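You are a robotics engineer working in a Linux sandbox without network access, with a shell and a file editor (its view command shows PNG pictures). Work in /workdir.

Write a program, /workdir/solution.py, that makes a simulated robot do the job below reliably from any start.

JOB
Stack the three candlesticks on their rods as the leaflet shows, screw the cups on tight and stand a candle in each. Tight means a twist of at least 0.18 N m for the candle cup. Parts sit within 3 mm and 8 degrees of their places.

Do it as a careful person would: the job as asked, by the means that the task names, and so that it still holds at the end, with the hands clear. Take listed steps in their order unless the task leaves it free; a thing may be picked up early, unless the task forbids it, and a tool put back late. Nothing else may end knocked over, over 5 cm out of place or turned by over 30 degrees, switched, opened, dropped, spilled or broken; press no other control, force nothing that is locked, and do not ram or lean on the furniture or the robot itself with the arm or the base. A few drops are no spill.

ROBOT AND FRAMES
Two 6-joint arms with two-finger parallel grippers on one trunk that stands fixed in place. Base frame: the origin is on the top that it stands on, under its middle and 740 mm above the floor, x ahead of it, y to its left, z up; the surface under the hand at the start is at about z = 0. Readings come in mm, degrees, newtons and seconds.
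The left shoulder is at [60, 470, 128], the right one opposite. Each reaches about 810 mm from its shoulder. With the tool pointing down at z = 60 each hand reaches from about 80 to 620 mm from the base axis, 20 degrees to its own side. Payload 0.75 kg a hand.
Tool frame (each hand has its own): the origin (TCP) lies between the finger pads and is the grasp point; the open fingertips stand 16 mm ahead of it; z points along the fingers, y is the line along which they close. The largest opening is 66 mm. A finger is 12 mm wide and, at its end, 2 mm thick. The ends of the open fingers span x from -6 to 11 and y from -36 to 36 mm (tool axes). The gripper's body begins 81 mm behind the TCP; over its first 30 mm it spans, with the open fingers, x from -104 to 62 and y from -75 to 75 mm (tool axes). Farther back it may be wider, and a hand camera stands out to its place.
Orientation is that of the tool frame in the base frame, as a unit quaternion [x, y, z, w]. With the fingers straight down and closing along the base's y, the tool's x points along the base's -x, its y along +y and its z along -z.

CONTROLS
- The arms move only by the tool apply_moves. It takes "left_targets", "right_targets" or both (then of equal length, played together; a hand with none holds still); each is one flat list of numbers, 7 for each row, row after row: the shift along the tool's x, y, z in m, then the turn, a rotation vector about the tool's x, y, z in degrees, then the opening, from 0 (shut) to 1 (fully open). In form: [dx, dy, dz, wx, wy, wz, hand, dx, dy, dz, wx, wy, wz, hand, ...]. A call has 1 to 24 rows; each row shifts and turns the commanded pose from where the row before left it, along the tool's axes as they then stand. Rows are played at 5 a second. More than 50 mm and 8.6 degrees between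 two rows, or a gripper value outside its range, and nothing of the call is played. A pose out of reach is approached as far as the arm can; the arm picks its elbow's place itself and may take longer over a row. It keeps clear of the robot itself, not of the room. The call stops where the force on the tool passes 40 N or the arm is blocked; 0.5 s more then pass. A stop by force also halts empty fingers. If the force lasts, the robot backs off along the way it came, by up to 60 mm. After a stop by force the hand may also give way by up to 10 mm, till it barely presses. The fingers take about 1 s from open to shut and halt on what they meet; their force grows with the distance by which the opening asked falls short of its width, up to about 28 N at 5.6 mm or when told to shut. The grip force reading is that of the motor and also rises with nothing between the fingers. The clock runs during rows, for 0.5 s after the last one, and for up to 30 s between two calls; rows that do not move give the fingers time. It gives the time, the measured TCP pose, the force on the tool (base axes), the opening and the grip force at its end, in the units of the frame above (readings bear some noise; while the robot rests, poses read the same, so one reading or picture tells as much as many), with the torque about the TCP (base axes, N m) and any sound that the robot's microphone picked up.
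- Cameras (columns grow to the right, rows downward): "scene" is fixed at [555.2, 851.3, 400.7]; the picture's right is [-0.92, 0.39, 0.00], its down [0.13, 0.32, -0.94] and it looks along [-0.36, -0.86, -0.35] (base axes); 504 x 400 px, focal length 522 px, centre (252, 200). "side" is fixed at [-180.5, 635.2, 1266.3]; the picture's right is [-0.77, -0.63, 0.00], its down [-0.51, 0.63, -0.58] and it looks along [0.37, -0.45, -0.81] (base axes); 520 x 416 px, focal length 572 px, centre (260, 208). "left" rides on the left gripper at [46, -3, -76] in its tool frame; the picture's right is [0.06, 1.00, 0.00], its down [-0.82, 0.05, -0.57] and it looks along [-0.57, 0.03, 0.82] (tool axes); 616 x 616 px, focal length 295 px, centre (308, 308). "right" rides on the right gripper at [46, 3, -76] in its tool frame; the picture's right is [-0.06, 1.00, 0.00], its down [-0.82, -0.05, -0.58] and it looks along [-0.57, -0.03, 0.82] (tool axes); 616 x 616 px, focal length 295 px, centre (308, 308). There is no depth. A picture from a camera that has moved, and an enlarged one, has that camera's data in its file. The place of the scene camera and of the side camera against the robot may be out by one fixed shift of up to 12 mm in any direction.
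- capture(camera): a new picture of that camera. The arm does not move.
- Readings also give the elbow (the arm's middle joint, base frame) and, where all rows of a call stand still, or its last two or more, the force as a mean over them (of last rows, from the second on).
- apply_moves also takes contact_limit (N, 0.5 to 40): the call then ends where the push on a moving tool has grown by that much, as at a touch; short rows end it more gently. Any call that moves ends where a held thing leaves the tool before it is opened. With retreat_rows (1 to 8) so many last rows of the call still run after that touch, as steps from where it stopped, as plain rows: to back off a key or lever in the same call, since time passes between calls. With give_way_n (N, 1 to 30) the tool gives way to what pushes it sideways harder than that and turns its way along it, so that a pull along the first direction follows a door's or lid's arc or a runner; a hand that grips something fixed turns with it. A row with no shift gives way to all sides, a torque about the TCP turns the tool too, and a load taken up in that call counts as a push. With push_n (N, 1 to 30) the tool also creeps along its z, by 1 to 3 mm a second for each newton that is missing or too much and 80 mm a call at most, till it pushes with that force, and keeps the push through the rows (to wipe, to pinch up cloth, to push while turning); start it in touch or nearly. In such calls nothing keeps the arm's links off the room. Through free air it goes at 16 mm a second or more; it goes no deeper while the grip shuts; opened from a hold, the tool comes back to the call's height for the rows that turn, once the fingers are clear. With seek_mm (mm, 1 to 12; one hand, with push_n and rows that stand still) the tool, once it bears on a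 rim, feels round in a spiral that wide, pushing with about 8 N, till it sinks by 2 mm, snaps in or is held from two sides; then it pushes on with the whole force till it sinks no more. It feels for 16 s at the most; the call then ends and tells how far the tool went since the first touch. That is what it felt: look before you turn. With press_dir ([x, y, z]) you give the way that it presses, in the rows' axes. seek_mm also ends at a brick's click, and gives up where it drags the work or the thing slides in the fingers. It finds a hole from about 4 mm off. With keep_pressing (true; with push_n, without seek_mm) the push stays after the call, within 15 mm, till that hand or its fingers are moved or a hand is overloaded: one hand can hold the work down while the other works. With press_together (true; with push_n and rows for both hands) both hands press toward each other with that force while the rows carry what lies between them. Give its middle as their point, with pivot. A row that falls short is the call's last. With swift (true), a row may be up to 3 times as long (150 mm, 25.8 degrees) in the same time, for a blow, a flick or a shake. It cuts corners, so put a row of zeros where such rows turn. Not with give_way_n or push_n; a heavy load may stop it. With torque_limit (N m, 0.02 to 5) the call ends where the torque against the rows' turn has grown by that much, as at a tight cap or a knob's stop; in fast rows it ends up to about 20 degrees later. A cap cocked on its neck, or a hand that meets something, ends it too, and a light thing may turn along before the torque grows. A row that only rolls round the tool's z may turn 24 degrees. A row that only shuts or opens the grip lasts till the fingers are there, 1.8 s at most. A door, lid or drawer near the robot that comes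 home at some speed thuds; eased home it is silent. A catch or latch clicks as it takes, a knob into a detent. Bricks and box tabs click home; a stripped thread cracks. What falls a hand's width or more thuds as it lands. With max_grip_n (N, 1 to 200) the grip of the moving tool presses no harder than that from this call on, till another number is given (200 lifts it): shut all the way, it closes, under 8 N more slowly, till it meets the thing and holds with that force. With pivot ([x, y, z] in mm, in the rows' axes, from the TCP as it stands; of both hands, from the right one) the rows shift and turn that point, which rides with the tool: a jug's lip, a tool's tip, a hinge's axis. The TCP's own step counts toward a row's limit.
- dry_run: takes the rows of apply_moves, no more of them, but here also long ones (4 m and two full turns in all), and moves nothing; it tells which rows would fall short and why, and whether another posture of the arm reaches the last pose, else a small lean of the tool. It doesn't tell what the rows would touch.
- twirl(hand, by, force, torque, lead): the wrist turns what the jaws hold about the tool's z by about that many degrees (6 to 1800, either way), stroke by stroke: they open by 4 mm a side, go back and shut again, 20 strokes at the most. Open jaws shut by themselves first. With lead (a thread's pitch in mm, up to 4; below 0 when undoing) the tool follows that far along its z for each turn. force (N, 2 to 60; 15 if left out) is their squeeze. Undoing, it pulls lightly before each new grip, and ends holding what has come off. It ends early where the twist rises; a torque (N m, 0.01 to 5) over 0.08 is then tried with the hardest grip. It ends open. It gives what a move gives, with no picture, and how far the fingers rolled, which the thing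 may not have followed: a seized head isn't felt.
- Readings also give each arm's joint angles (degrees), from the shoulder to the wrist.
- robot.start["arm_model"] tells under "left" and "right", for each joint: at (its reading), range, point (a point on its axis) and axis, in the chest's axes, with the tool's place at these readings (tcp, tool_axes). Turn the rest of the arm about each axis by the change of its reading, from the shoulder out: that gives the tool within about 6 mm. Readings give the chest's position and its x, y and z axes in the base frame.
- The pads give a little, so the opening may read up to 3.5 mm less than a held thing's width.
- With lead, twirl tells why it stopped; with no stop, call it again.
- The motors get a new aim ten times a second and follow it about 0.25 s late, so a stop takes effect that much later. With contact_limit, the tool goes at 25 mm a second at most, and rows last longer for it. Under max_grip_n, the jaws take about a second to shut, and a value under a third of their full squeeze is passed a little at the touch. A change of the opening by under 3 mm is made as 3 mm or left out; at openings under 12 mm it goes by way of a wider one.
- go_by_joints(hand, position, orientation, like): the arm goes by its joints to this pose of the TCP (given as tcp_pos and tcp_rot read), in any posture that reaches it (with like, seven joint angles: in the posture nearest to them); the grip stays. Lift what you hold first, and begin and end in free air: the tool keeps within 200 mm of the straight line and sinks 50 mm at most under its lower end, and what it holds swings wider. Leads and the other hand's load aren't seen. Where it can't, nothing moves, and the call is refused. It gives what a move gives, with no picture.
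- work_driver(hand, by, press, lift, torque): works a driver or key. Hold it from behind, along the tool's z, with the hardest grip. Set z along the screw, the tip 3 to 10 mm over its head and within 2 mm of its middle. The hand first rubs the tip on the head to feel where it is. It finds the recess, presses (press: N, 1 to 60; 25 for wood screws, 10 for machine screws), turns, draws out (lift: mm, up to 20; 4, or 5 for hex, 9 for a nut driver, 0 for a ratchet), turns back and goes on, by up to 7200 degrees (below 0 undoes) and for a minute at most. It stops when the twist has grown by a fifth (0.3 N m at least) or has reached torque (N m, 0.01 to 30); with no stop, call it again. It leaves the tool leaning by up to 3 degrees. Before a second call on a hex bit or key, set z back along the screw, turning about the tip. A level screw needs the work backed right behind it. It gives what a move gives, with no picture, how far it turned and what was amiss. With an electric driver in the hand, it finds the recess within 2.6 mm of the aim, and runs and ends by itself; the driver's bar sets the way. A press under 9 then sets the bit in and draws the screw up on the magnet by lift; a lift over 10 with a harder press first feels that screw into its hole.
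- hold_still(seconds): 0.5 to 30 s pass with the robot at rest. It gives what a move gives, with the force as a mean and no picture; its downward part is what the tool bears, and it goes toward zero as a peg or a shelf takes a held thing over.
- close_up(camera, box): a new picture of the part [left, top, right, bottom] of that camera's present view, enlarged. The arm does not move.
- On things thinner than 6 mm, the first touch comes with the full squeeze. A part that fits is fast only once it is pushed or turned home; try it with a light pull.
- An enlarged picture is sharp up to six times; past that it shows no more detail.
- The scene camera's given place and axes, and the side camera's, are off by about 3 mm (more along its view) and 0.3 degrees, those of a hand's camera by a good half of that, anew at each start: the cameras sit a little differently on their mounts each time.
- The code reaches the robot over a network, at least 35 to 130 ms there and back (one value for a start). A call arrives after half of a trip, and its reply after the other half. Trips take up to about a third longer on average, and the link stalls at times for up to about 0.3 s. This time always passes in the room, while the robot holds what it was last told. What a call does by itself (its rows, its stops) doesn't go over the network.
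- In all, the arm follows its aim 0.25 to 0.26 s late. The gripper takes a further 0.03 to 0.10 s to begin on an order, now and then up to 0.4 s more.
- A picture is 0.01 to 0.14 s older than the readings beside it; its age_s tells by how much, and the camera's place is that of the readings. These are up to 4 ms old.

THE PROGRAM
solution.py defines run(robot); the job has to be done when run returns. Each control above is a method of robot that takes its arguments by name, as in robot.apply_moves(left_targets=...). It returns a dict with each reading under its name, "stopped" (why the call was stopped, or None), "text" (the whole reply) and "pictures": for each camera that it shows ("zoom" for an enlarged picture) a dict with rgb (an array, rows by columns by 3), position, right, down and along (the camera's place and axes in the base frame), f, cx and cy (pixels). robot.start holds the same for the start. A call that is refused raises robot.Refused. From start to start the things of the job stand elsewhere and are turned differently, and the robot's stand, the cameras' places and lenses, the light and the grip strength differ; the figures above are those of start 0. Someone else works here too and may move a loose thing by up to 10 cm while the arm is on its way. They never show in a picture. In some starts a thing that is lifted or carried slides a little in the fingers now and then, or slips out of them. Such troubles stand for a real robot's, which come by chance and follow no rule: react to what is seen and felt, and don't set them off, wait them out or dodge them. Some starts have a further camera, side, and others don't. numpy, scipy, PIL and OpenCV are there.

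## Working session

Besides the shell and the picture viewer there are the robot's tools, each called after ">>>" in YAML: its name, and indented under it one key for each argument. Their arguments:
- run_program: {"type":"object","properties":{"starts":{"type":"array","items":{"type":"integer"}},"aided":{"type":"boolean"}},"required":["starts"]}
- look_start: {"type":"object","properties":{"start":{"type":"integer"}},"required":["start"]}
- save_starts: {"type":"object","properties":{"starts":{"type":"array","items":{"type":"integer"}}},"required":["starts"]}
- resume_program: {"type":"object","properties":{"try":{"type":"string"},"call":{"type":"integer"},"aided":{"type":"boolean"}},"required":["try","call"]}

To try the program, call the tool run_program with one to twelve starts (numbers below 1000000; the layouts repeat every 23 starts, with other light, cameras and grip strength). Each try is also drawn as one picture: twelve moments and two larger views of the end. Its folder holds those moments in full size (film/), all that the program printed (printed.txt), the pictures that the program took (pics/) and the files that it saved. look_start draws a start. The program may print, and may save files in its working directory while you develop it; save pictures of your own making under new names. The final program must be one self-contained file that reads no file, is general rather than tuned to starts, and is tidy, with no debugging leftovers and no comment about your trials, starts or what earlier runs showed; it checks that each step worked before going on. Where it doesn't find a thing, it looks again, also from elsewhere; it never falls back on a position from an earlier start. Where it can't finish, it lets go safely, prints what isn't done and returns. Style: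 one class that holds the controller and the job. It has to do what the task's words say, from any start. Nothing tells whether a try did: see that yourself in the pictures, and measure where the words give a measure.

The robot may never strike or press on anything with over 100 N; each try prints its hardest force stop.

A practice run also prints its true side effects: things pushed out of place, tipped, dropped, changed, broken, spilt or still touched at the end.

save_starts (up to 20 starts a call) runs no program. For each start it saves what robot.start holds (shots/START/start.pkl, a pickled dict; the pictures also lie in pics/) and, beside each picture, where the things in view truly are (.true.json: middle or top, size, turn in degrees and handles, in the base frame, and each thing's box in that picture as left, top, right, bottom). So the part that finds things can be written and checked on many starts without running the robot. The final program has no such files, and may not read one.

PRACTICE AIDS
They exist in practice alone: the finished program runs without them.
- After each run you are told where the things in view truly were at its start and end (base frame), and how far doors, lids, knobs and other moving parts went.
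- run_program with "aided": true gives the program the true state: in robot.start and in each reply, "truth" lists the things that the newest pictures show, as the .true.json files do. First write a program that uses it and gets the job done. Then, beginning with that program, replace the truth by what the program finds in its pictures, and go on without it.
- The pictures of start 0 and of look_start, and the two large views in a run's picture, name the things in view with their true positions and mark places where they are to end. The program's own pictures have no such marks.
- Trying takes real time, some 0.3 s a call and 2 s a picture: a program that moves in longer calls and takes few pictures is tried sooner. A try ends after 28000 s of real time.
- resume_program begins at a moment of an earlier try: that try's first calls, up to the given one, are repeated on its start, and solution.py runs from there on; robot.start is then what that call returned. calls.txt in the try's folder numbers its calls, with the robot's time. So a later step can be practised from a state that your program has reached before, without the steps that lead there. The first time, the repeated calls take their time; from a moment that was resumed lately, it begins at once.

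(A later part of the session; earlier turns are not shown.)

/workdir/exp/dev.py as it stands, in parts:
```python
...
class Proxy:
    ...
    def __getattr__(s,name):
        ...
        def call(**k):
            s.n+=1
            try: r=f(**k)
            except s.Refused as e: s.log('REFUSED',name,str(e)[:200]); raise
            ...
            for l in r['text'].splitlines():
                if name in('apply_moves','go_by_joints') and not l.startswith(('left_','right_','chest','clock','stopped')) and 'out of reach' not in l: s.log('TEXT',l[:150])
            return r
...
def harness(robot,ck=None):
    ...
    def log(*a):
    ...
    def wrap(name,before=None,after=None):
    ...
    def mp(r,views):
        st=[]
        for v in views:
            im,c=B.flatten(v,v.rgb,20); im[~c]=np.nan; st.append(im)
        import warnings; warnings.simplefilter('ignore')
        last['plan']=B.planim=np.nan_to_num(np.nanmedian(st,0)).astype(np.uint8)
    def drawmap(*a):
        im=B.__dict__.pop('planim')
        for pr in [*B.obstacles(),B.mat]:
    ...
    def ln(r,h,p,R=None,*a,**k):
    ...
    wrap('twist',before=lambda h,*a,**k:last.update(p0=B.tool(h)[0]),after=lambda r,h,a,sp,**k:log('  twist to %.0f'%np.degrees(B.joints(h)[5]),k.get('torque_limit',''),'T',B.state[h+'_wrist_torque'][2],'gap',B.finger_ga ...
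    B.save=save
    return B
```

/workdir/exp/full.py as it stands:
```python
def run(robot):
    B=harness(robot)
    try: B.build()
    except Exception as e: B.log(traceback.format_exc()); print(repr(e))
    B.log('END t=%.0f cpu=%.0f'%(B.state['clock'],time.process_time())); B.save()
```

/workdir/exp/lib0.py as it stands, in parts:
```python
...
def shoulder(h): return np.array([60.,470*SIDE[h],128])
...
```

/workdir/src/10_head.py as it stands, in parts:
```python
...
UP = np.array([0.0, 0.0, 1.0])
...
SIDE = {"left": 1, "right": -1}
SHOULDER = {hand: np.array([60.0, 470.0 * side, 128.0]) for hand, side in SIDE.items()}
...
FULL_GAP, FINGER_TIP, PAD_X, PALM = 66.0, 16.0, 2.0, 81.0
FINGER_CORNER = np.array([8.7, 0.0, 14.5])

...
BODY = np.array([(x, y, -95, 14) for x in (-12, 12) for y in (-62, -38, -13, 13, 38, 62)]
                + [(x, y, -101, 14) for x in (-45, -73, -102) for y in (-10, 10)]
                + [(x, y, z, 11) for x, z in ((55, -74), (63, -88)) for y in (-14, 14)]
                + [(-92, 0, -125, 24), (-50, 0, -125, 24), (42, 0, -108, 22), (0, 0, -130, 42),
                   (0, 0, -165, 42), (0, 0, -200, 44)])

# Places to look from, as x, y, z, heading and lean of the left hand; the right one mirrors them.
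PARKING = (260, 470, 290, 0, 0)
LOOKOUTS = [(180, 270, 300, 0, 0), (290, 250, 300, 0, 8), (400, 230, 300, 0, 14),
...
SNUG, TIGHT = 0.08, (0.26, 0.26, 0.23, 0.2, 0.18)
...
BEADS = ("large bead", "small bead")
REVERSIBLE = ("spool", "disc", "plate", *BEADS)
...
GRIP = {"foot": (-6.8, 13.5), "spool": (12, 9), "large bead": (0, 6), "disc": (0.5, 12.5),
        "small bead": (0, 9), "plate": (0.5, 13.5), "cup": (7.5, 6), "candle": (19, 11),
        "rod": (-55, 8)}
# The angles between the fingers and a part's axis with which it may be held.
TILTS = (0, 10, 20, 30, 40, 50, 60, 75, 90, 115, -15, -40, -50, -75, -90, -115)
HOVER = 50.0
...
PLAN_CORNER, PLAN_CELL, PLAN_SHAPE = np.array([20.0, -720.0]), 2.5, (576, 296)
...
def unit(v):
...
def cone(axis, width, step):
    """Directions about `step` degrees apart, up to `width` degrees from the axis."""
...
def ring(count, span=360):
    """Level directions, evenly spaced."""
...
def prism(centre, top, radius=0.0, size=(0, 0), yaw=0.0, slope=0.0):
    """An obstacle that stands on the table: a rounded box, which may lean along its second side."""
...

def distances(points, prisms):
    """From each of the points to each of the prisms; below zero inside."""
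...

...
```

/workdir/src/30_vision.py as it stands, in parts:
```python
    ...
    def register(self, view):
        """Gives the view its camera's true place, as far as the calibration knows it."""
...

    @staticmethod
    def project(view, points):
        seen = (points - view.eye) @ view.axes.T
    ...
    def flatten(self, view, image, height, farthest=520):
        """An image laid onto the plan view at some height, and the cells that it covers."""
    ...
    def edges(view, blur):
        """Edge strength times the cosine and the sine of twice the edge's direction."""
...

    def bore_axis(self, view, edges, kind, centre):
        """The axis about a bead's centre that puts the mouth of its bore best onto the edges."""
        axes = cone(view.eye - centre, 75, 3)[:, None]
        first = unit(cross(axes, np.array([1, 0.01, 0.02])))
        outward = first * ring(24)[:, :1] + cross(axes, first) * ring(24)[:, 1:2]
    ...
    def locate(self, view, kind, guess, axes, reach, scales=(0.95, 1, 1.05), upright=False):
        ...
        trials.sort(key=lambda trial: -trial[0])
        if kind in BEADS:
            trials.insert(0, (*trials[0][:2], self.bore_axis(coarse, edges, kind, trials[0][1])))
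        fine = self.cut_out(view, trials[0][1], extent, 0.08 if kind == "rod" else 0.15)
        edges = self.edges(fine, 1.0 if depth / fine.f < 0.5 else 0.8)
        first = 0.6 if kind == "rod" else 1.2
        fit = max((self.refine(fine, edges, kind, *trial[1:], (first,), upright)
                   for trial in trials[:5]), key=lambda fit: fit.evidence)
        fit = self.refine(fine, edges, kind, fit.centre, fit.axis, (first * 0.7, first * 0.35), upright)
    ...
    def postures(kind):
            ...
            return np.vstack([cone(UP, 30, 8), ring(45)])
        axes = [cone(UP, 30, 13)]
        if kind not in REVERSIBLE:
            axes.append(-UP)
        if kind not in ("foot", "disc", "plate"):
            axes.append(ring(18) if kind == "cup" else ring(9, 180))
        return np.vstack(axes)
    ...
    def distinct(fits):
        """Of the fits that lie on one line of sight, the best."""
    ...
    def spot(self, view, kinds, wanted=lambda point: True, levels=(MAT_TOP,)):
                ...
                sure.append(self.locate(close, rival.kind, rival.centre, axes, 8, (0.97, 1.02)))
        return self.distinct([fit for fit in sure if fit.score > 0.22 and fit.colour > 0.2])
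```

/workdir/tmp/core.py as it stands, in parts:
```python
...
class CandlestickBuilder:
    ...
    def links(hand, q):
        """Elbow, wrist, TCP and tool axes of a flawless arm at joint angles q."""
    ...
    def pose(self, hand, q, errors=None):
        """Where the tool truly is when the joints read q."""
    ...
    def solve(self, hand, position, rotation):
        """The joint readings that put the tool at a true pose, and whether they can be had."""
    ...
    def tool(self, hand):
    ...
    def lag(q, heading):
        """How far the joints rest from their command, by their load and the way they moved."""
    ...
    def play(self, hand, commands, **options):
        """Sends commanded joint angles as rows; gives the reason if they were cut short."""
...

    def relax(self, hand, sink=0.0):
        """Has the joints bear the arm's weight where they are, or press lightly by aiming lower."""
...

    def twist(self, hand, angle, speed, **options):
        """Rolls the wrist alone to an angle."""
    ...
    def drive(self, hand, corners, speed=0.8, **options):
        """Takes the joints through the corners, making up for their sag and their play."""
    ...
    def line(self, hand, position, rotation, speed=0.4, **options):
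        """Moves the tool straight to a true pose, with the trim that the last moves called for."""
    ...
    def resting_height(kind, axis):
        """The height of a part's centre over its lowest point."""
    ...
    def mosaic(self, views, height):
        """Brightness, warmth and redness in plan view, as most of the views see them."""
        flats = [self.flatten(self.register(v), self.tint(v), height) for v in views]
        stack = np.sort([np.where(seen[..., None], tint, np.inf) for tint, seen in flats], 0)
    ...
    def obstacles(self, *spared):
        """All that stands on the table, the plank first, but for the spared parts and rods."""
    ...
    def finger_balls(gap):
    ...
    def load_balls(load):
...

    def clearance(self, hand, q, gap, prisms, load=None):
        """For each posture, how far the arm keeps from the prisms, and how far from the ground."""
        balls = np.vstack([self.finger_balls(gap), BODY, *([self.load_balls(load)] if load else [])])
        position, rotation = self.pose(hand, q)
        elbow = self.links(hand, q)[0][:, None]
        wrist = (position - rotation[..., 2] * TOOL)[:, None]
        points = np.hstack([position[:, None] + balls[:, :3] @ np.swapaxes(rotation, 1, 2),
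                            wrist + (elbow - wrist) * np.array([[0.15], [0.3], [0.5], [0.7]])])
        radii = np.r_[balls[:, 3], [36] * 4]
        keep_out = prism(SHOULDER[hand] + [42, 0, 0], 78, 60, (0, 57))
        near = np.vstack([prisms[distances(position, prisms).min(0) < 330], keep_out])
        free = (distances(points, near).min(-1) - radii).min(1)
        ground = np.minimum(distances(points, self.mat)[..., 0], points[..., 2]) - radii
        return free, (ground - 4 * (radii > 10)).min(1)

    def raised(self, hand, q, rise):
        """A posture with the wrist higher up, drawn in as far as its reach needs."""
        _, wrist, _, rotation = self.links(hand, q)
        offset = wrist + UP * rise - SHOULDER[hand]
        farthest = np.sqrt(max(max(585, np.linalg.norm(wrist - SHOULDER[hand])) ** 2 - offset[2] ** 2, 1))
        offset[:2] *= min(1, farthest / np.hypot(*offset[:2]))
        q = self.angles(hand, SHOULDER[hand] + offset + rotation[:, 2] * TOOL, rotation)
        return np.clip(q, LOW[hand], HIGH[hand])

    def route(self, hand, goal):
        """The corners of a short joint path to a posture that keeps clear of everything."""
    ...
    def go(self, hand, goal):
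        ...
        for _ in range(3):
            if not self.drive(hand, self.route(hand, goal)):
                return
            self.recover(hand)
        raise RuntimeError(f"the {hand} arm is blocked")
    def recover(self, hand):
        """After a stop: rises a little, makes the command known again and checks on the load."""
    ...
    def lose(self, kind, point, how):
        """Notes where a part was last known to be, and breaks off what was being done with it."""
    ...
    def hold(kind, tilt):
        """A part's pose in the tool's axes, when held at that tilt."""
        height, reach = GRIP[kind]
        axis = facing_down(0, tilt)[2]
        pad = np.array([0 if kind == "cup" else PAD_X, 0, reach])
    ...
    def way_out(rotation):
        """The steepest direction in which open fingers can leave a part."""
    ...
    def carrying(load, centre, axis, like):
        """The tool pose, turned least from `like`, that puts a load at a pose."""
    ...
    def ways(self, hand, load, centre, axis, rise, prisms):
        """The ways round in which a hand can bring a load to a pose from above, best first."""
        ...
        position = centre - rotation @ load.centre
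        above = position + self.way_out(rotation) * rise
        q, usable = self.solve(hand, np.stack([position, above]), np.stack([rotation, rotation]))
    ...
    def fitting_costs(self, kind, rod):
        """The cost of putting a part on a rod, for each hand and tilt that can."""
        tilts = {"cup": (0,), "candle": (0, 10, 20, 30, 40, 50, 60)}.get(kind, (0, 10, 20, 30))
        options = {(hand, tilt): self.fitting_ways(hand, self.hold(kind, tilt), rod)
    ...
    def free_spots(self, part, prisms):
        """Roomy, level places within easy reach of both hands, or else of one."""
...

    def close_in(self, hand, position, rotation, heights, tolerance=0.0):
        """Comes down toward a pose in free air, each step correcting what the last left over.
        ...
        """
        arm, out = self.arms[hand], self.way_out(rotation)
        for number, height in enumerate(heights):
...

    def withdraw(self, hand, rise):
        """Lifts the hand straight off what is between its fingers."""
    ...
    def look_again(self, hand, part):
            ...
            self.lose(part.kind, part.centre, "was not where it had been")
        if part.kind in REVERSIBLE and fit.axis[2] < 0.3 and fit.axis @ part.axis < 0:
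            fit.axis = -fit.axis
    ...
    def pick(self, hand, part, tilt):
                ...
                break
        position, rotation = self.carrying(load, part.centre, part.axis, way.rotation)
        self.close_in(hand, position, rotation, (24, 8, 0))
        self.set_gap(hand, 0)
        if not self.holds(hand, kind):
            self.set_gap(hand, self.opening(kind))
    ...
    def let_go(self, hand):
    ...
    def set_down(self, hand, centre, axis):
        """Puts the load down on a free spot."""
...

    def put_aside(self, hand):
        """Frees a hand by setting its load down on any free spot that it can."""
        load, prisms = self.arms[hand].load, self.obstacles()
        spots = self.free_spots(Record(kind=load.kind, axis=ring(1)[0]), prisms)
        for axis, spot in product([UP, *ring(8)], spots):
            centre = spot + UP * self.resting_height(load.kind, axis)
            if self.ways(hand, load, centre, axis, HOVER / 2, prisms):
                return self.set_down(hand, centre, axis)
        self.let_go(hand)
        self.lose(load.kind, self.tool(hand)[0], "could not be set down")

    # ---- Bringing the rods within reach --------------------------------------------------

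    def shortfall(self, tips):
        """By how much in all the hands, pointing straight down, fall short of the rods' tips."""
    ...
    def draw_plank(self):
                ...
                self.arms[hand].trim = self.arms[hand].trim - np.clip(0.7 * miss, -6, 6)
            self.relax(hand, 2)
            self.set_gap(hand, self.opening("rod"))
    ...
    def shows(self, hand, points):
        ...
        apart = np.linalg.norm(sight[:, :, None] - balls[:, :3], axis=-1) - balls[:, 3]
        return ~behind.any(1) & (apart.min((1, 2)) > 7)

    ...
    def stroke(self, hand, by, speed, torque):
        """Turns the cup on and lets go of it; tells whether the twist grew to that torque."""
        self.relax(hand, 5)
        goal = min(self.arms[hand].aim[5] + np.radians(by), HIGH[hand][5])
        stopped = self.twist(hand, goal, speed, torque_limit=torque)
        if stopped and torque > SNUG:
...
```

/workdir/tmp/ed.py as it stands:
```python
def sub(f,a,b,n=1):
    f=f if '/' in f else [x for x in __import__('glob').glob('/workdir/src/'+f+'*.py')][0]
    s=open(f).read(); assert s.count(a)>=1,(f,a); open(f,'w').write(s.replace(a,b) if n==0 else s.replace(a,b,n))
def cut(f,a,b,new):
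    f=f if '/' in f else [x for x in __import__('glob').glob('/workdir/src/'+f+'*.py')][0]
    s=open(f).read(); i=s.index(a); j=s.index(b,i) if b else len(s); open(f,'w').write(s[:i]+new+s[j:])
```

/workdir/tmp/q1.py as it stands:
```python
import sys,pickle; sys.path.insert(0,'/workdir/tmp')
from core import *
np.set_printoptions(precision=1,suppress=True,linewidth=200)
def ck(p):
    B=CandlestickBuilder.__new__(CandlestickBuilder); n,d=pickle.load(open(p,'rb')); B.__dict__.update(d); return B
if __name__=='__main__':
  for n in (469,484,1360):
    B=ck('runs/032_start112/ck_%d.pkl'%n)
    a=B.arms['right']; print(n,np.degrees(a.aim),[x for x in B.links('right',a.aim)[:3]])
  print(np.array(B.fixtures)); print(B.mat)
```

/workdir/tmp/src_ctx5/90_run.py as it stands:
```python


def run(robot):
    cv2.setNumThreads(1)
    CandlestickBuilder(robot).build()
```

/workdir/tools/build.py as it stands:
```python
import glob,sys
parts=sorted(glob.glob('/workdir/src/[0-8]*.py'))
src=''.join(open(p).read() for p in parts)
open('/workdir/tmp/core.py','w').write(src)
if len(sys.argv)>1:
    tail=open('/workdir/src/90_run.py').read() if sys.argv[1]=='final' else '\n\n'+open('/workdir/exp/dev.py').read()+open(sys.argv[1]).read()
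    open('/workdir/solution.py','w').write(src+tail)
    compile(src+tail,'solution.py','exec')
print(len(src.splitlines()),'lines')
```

```bash
cd /workdir; export OMP_NUM_THREADS=1; cat > tmp/e2.py <<'E'
from ed import *
# beads
sub('30','def bore_axis(self, view, edges, kind, centre):','def bore_axis(self, view, edges, kind, centre, near):')
sub('30','''        """The axis about a bead's centre that puts the mouth of its bore best onto the edges."""
        axes = cone(view.eye - centre, 75, 3)[:, None]
''','''        """A bead's axis, near one of those given, that puts its bore's mouth best onto the edges."""
        axes = cone(view.eye - centre, 90, 3)
        axes = axes[abs(axes @ np.transpose(near)).max(1) > 0.94, None]
''')
sub('30','self.bore_axis(coarse, edges, kind, trials[0][1])))','self.bore_axis(coarse, edges, kind, trials[0][1], axes)))')
sub('30','''        axes = [cone(UP, 30, 13)]
        if kind not in REVERSIBLE:
            axes.append(-UP)
        if kind not in ("foot", "disc", "plate"):
''','''        if kind in BEADS:
            return cone(UP, 90, 25)
        axes = [cone(UP, 30, 13)]
        if kind not in REVERSIBLE:
            axes.append(-UP)
        if kind in ("cup", "spool"):
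''')
# memory
sub('30','''        return self.distinct([fit for fit in sure if fit.score > 0.22 and fit.colour > 0.2])''','''            close.rgb = None
        return self.distinct([fit for fit in sure if fit.score > 0.22 and fit.colour > 0.2])''')
cut('45','        flats = [self.flatten(self.register(v)','    @staticmethod\n    def rectangle','''        stack = np.full((len(views), *PLAN_SHAPE, 3), np.inf, np.float32)
        for layer, view in zip(stack, views):
            tint, seen = self.flatten(self.register(view), self.tint(view), height)
            layer[seen] = tint[seen]
        stack.sort(0)
        count = np.isfinite(stack).sum(0)
        median = np.take_along_axis(stack, count[None] // 2, 0)[0]
        return np.moveaxis(np.where(count > 0, median, np.nan), -1, 0)

''')
# clearance
cut('50','    def clearance(','    def raised(','''    def clearance(self, hand, q, gap, prisms, load=None):
        """For each posture, how far the arm keeps from the prisms, and how far from the ground.

        All but the fingers and the load count as thicker than they are.
        """
        balls = np.vstack([self.finger_balls(gap), *([self.load_balls(load)] if load else []), BODY])
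        position, rotation = self.pose(hand, q)
        elbow, wrist, nominal, _ = self.links(hand, q)
        forearm = wrist[:, None] + (elbow - wrist)[:, None] * FOREARM_BALLS[:, :1]
        points = np.hstack([position[:, None] + balls[:, :3] @ np.swapaxes(rotation, 1, 2), forearm])
        radii = np.r_[balls[:, 3], FOREARM_BALLS[:, 1]]
        berth = BERTH * (np.arange(len(radii)) >= len(balls) - len(BODY))
        near = prisms[(distances(position, prisms).min(0) < 330) | (prisms[:, 2] > 400)]
        own_base = distances(points + (nominal - position)[:, None], KEEP_OUT[hand])[..., 0]
        free = np.minimum(distances(points, near).min(-1, initial=999) - berth, own_base) - radii
        ground = np.minimum(distances(points, self.mat)[..., 0], points[..., 2]) - radii
        return free.min(1), (ground - 4 * (radii > 10)).min(1)

    @staticmethod
    def off_base(hand, position):
        """The level direction away from an arm's base for a hand close by it, else no direction."""
        offset = (position - SHOULDER[hand]) * [1, 1, 0]
        return unit(offset) * (np.linalg.norm(offset, axis=-1, keepdims=True) < 190)

''')
sub('10','''
# Places to look from''','''# The forearm as balls (share of the way from the wrist to the elbow, radius).
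FOREARM_BALLS = np.array([(0.15, 36), (0.3, 36), (0.5, 36), (0.7, 36), (0.95, 40), (1.15, 45)])
BERTH = 7.0

# Places to look from''')
sub('10','''def distances(points, prisms):''','''# About where the robot lets no hand go, round each arm's base.
KEEP_OUT = {hand: prism(SHOULDER[hand] + [42, 0, 0], 78, 60, (0, 57)) for hand in SIDE}


def distances(points, prisms):''')
sub('50','above = position + self.way_out(rotation) * rise','above = position + self.way_out(rotation) * rise + self.off_base(hand, position) * rise / 3')
sub('50','''            if not self.drive(hand, self.route(hand, goal)):
                return
''','''            stopped = self.drive(hand, self.route(hand, goal))
            if not stopped and np.linalg.norm(self.tool(hand)[0] - self.pose(hand, goal)[0]) < 22:
                return
''')
sub('10','75, 90, 115, -15, -40, -50, -75, -90, -115)','75, 90, 115, 135, -15, -40, -50, -75, -90, -115, -135)')
sub('50','''        height, reach = GRIP[kind]
''','''        height, reach = GRIP[kind] if abs(tilt) < 120 else (0, 9)
''')
sub('50','"candle": (0, 10, 20, 30, 40, 50, 60)}','"candle": (0, 10, 20, 30, 40)}')
# close_in
cut('60','    def close_in(','    def withdraw(','''    def close_in(self, hand, position, rotation, heights, tolerance=0.0, leeway=0):
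        """Comes down toward a pose in free air, each step correcting what the last left over.

        From the third step on it ends as soon as the tool is in line within the tolerance.
        If the robot keeps the hand off its base, the aim is shifted by up to the leeway.
        """
        arm, out, miss = self.arms[hand], self.way_out(rotation), 0
        for number, height in enumerate(heights):
            stopped = self.line(hand, position + out * height, rotation)
            miss = self.tool(hand)[0] - position - out * height
            if stopped or np.linalg.norm(miss) > (9 if number == len(heights) - 1 else 18):
                self.recover(hand)
                shift = self.off_base(hand, position) * 3
                if stopped == "out of reach" and leeway > 0 and shift.any():
                    return self.close_in(hand, position + shift, rotation, heights, 0, leeway - 3)
                raise RuntimeError(f"the {hand} hand met something")
            if number >= 2 and np.hypot(miss[0], miss[1]) < tolerance:
                break
            if np.linalg.norm(miss) > 0.4:
                arm.trim = arm.trim - np.clip(0.75 * miss, -3, 3)

''')
sub('60','arm, out, miss = self.arms[hand], self.way_out(rotation), 0','arm, out = self.arms[hand], self.way_out(rotation)')
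sub('60','''        if part.kind in REVERSIBLE and fit.axis[2] < 0.3''','''        if part.kind in BEADS and fit.score < 0.45 and np.linalg.norm(fit.centre - part.centre) < 5:
            fit.axis = part.axis
        if part.kind in REVERSIBLE and fit.axis[2] < 0.3''')
sub('60','''                break
        position, rotation = self.carrying(load, part.centre, part.axis, way.rotation)
        self.close_in(hand, position, rotation, (24, 8, 0))
''','''                break
        else:
            raise RuntimeError(f"a {kind} looked different from each side")
        position, rotation = self.carrying(load, part.centre, part.axis, way.rotation)
        self.close_in(hand, position, rotation, (24, 8, 0), leeway=9)
''')
cut('60','    def put_aside(','    # ---- Bringing','''    def put_aside(self, hand):
        """Frees a hand by setting its load down on a free spot, upright if it can."""
        load, prisms = self.arms[hand].load, self.obstacles()
        spots, options = self.free_spots(Record(kind=load.kind, axis=ring(1)[0]), prisms), []
        for axis, spot in product([UP, *ring(8)], spots):
            centre = spot + UP * self.resting_height(load.kind, axis)
            options += [(way.cost + 15 * (1 - axis[2]), centre, axis)
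                        for way in self.ways(hand, load, centre, axis, HOVER / 2, prisms)[:1]]
        if options:
            return self.set_down(hand, *min(options, key=lambda option: option[0])[1:])
        self.let_go(hand)
        self.lose(load.kind, self.tool(hand)[0], "could not be set down")

''')
sub('60','''        return ~behind.any(1) & (apart.min((1, 2)) > 7)''','''        seen = (points - arm.eye) @ arm.gaze.T
        in_view = abs(seen[:, :2]).max(1) < 0.85 * seen[:, 2]
        return in_view & ~behind.any(1) & (apart.min((1, 2)) > 7)''')
# push
cut('25','    def relax(','    def twist(','''    def relax(self, hand, push=0.0):
        """Has the joints bear the arm's weight where they are, or press down with some newtons."""
        arm, (position, rotation) = self.arms[hand], self.tool(hand)
        sink = push * ((position - SHOULDER[hand])[:2] ** 2).sum() * GIVE
        arm.aim = arm.farthest = self.solve(hand, position - UP * sink, rotation)[0]
        arm.trim = np.zeros(3)
        self.play(hand, [arm.aim - self.lag(arm.aim, 0)] * (1 + round(push)))

''')
sub('10','FINGER_CORNER =','GIVE = 8e-6  # How far the hand sinks for a newton, by the square of its distance from the shoulder.\nFINGER_CORNER =')
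sub('60','self.relax(hand, 2)','self.relax(hand, 1)')
sub('60','''        self.relax(hand, 5)
        goal''','''        self.relax(hand, 7 if torque > SNUG else 4)
        goal''')
sub('60','"""Turns the cup on and lets go of it; tells whether the twist grew to that torque."""','''"""Turns the cup on and lets go of it; tells whether the twist grew to that torque.

        The hand presses down meanwhile, so that the plank does not turn along.
        """''')
# harness
sub('/workdir/exp/dev.py',"and 'out of reach' not in l: s.log","and 'out of reach' not in l and 'allow a turn' not in l and 'so far' not in l: s.log")
sub('/workdir/exp/dev.py',"    B.save=save\n","""    def gm(r,h,goal):
        m=B.tool(h)[0]-B.pose(h,goal)[0]
        if np.linalg.norm(m)>9: log('  GOMISS',m)
    wrap('go',after=gm)
    def cm(r,h,p,R,hs,*a,**k):
        m=B.tool(h)[0]-p-B.way_out(R)*hs[-1]
        if np.linalg.norm(m)>4 and not a: log('  CLOSEMISS',m)
    wrap('close_in',after=cm)
    B.save=save
""")
sub('/workdir/exp/full.py',"B.log('END t=%.0f cpu=%.0f'%(B.state['clock'],time.process_time()))","B.log('END t=%.0f cpu=%.0f rss=%d'%(B.state['clock'],time.process_time(),__import__('resource').getrusage(0).ru_maxrss/1024))")
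sub('/workdir/exp/dev.py',"""        st=[]
        for v in views:
            im,c=B.flatten(v,v.rgb,20); im[~c]=np.nan; st.append(im)
        import warnings; warnings.simplefilter('ignore')
        last['plan']=B.planim=np.nan_to_num(np.nanmedian(st,0)).astype(np.uint8)""","""        st=np.full((len(views),*PLAN_SHAPE,3),255,np.uint8); n=0
        for l,v in zip(st,views):
            im,c=B.flatten(v,v.rgb,20); l[c]=im[c]; n=n+c
        st.sort(0); B.planim=np.take_along_axis(st,(n//2)[None,...,None],0)[0].copy()""")
E
python3 tmp/e2.py; python3 tools/build.py exp/full.py; cat tmp/ld.py | head -20; (time python3 tmp/p4.py 032_start97 032_start105 032_start112 032_start100 032_start98 > tmp/p4a.txt 2>&1 &  python3 tmp/p4.py 032_start110 032_start93 032_start103 032_start107 028_start69 028_start73 > tmp/p4b.txt 2>&1; wait); cat tmp/p4a.txt tmp/p4b.txt | cut -c1-200
```

```text
1876 lines
import sys,pickle,glob,time; sys.path.insert(0,'/workdir/tmp')
from core import *
np.set_printoptions(precision=1,suppress=True,linewidth=200)
KIND={'bell foot':'foot','large bead':'large bead','turned disc':'disc','drip plate':'plate','small bead':'small bead','turned spool':'spool','dinner candle':'candle'}
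def truth(start):
    import json
    things={}
    for f in glob.glob(f'/workdir/shots/{start%23}/pics/*.true.json'):
        for t in json.load(open(f))['things']: things[(t['name'],tuple(t['centre']))]=t
    return list(things.values())
def load(d):
    T,arms,views,S,LOG=pickle.load(open(d+'/log.pkl','rb'))[:5]
    st=int(d.split('start')[-1])
    start=pickle.load(open(f'/workdir/shots/{st%23}/start.pkl','rb'))
    B=CandlestickBuilder(Record(start=start)); B.arms=arms
    for v in views+[s.view for s in S]:
        if v.rgb.ndim==1: v.rgb=cv2.imdecode(v.rgb,1)
    return T or truth(st),B,views,S,LOG
032_start97 -90.0 [0. 0.]
  drag 11.695374339920363 [ 317.5 -114.9  130. ] [ -7.5 -13.    0. ] 0.0 [ -1.9 -14.1  -4.5 -13.2  -7.5 -13. ]
    cup [131. -40.  17.] ax[-1.  -0.2 -0. ] -> [315.  72. 130.]: 1000.0 None relay 28.3 ('right', 115) [450. -60.  26.] [0. 1. 0.]
    cup [450. -60.  26.] ax[0. 1. 0.] -> [315.  72. 130.]: 1000.0 None relay 8.4 ('left', -40) [230. 200.  26.] [0. 0. 1.]
10
032_start105 -90.0 [0. 0.]
    candle [ 198. -566.   15.] ax[ 0. -1.  0.] -> [318. -63. 185.]: 1000.0 None relay 25.7 ('right', -90) [ 450. -180.   20.] [-0. -1.  0.]
    candle [ 450. -180.   20.] ax[-0. -1.  0.] -> [318. -63. 185.]: 1000.0 None relay 5.4 ('right', -50) [ 450. -180.   49.] [0. 0. 1.]
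8
032_start112 -90.0 [0. 0.]
  drag 11.135785119224238 [314.   87.1 130. ] [ -3.9 -14.5   0. ] 0.0019754016894921733 [ -3.9 -14.5  -2.2 -13.7  -0.8 -13.4]
    large bead [125.  13.  17.] ax[ 1.  -0.   0.1] -> [ 313. -127.  130.]: 1000.0 None relay 18.2 ('right', -40) [ 450. -180.   25.] [0. 0. 1.]
    candle [ 275. -517.   10.] ax[-0. -1.  0.] -> [310.  73. 130.]: 1000.0 None relay 24.8 ('right', -90) [ 450. -160.   20.] [-0. -1.  0.]
    candle [ 450. -160.   20.] ax[-0. -1.  0.] -> [310.  73. 130.]: 1000.0 None relay 5.8 ('right', 50) [460.   0.  49.] [0. 0. 1.]
    candle [ 123. -360.    9.] ax[ 1.  -0.3 -0. ] -> [312. -27. 185.]: 1000.0 None relay 51.5 ('right', -90) [ 450. -160.   20.] [-0. -1.  0.]
    candle [ 450. -160.   20.] ax[-0. -1.  0.] -> [312. -27. 185.]: 1000.0 None relay 4.8 ('right', -50) [ 220. -250.   49.] [0. 0. 1.]
14
032_start100 -90.0 [0. 0.]
    large bead [ 288. -553.   17.] ax[-0.2 -1.   0.1] -> [ 315. -165.  130.]: 1000.0 None relay 23.9 ('right', -90) [ 450. -150.   28.] [-0. -1.  0.]
    large bead [ 450. -150.   28.] ax[-0. -1.  0.] -> [ 315. -165.  130.]: 1000.0 None relay 7.5 ('right', -40) [ 450. -150.   25.] [0. 0. 1.]
    candle [ 120. -338.   14.] ax[-1. -0.  0.] -> [315. -64. 185.]: 1000.0 None relay 33.8 ('right', 135) [450. -80.  20.] [0. 1. 0.]
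    candle [450. -80.  20.] ax[0. 1. 0.] -> [315. -64. 185.]: 1000.0 None relay 6.2 ('left', -50) [220. 200.  49.] [0. 0. 1.]
12
032_start98 -89.6 [0. 0.]
    candle [ 118. -317.   10.] ax[-1. -0.  0.] -> [338. -85. 185.]: 1000.0 None relay 29.5 ('right', 115) [250. 140.  20.] [0.7 0.7 0. ]
    candle [250. 140.  20.] ax[0.7 0.7 0. ] -> [338. -85. 185.]: 1000.0 None relay 6.3 ('left', -50) [220. 170.  49.] [0. 0. 1.]
7
032_start110 -90.0 [0. 0.]
    cup [125. -72.  17.] ax[1. 0. 0.] -> [310.  32. 130.]: 1000.0 None relay 27.0 ('right', -75) [450. -90.  26.] [-0. -1.  0.]
    cup [450. -90.  26.] ax[-0. -1.  0.] -> [310.  32. 130.]: 1000.0 None relay 9.6 ('right', 50) [440.  50.  26.] [0. 0. 1.]
    candle [ 113. -226.   11.] ax[-1.  -0.  -0.1] -> [311. -69. 185.]: 1000.0 None relay 26.4 ('right', 115) [450. -80.  20.] [0. 1. 0.]
    candle [450. -80.  20.] ax[0. 1. 0.] -> [311. -69. 185.]: 1000.0 None relay 6.1 ('left', -50) [220. 200.  49.] [0. 0. 1.]
14
032_start93 -90.0 [0. 0.]
    large bead [ 258. -405.   25.] ax[0. 0. 1.] -> [318. -66. 185.]: 24.0 ('right', 20)
    small bead [216. 399.  12.] ax[-0.1  1.   0.3] -> [318. -66. 185.]: 46.0 ('left', 30) relay 16.0 ('left', 50) [200.  170.   19.5] [0. 0. 1.]
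3
032_start103 -90.8 [0. 0.]
  drag 28.123357531369123 [159.  -21.9 130. ] [30.  0.  0.] 0.0 [ 30.    0.   23.2  -6.2  16.8 -12.6]
    cup [ 206. -561.   21.] ax[ 0.1  1.  -0. ] -> [ 324. -170.  130.]: 1000.0 None relay 39.5 ('right', 60) [390. -40.  26.] [0. 0. 1.]
    candle [ 273. -564.   14.] ax[-0. -1. -0.] -> [256. -96. 185.]: 1000.0 None relay 27.5 ('right', 115) [440. -90.  20.] [0. 1. 0.]
    candle [440. -90.  20.] ax[0. 1. 0.] -> [256. -96. 185.]: 1000.0 None relay 4.0 ('left', -50) [370.  30.  49.] [0. 0. 1.]
9
032_start107 -90.0 [0. 0.]
  drag 56.05204229829292 [422.9  19.1 130. ] [-20.   34.6   0. ] 0.27588316890876285 [-20.   34.6 -16.2  18.9 -12.2   3.2]
    small bead [190. 449.  10.] ax[0. 0. 1.] -> [307.  26. 185.]: 46.9 ('left', 30) relay 28.1 ('left', -40) [200.  230.   19.5] [0. 0. 1.]
    candle [ 133. -152.   21.] ax[ 1.  0. -0.] -> [403.  54. 130.]: 1000.0 None relay 6.5 ('right', 50) [ 350. -110.   49.] [0. 0. 1.]
    candle [ 248. -523.   10.] ax[-0. -1.  0.] -> [307.  26. 185.]: 1000.0 None relay 24.5 ('right', -90) [ 260. -150.   20.] [1. 0. 0.]
    candle [ 260. -150.   20.] ax[1. 0. 0.] -> [307.  26. 185.]: 1000.0 None relay 4.4 ('right', 50) [ 350. -110.   49.] [0. 0. 1.]
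10
028_start69 -89.2 [ 361.3 -899.2]
3
028_start73 -90.40000000000002 [ 349.9 -911. ]
  drag 43.95251417135153 [140.4 -42.9 130. ] [47.6 27.5  0. ] 0.0 [47.6 27.5 39.2  8.9 28.9 -9.6]
3
real	0m51.413s
user	0m50.151s
sys	0m0.714s
```

```bash
cd /workdir
python3 tools/build.py exp/full.py; nohup sh -c 'for i in $(seq 300); do echo $(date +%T) $(free -m | awk "/Mem/{print \$3,\$7}"); sleep 20; done' > tmp/mem.txt 2>&1 &
```

```text
1876 lines
```

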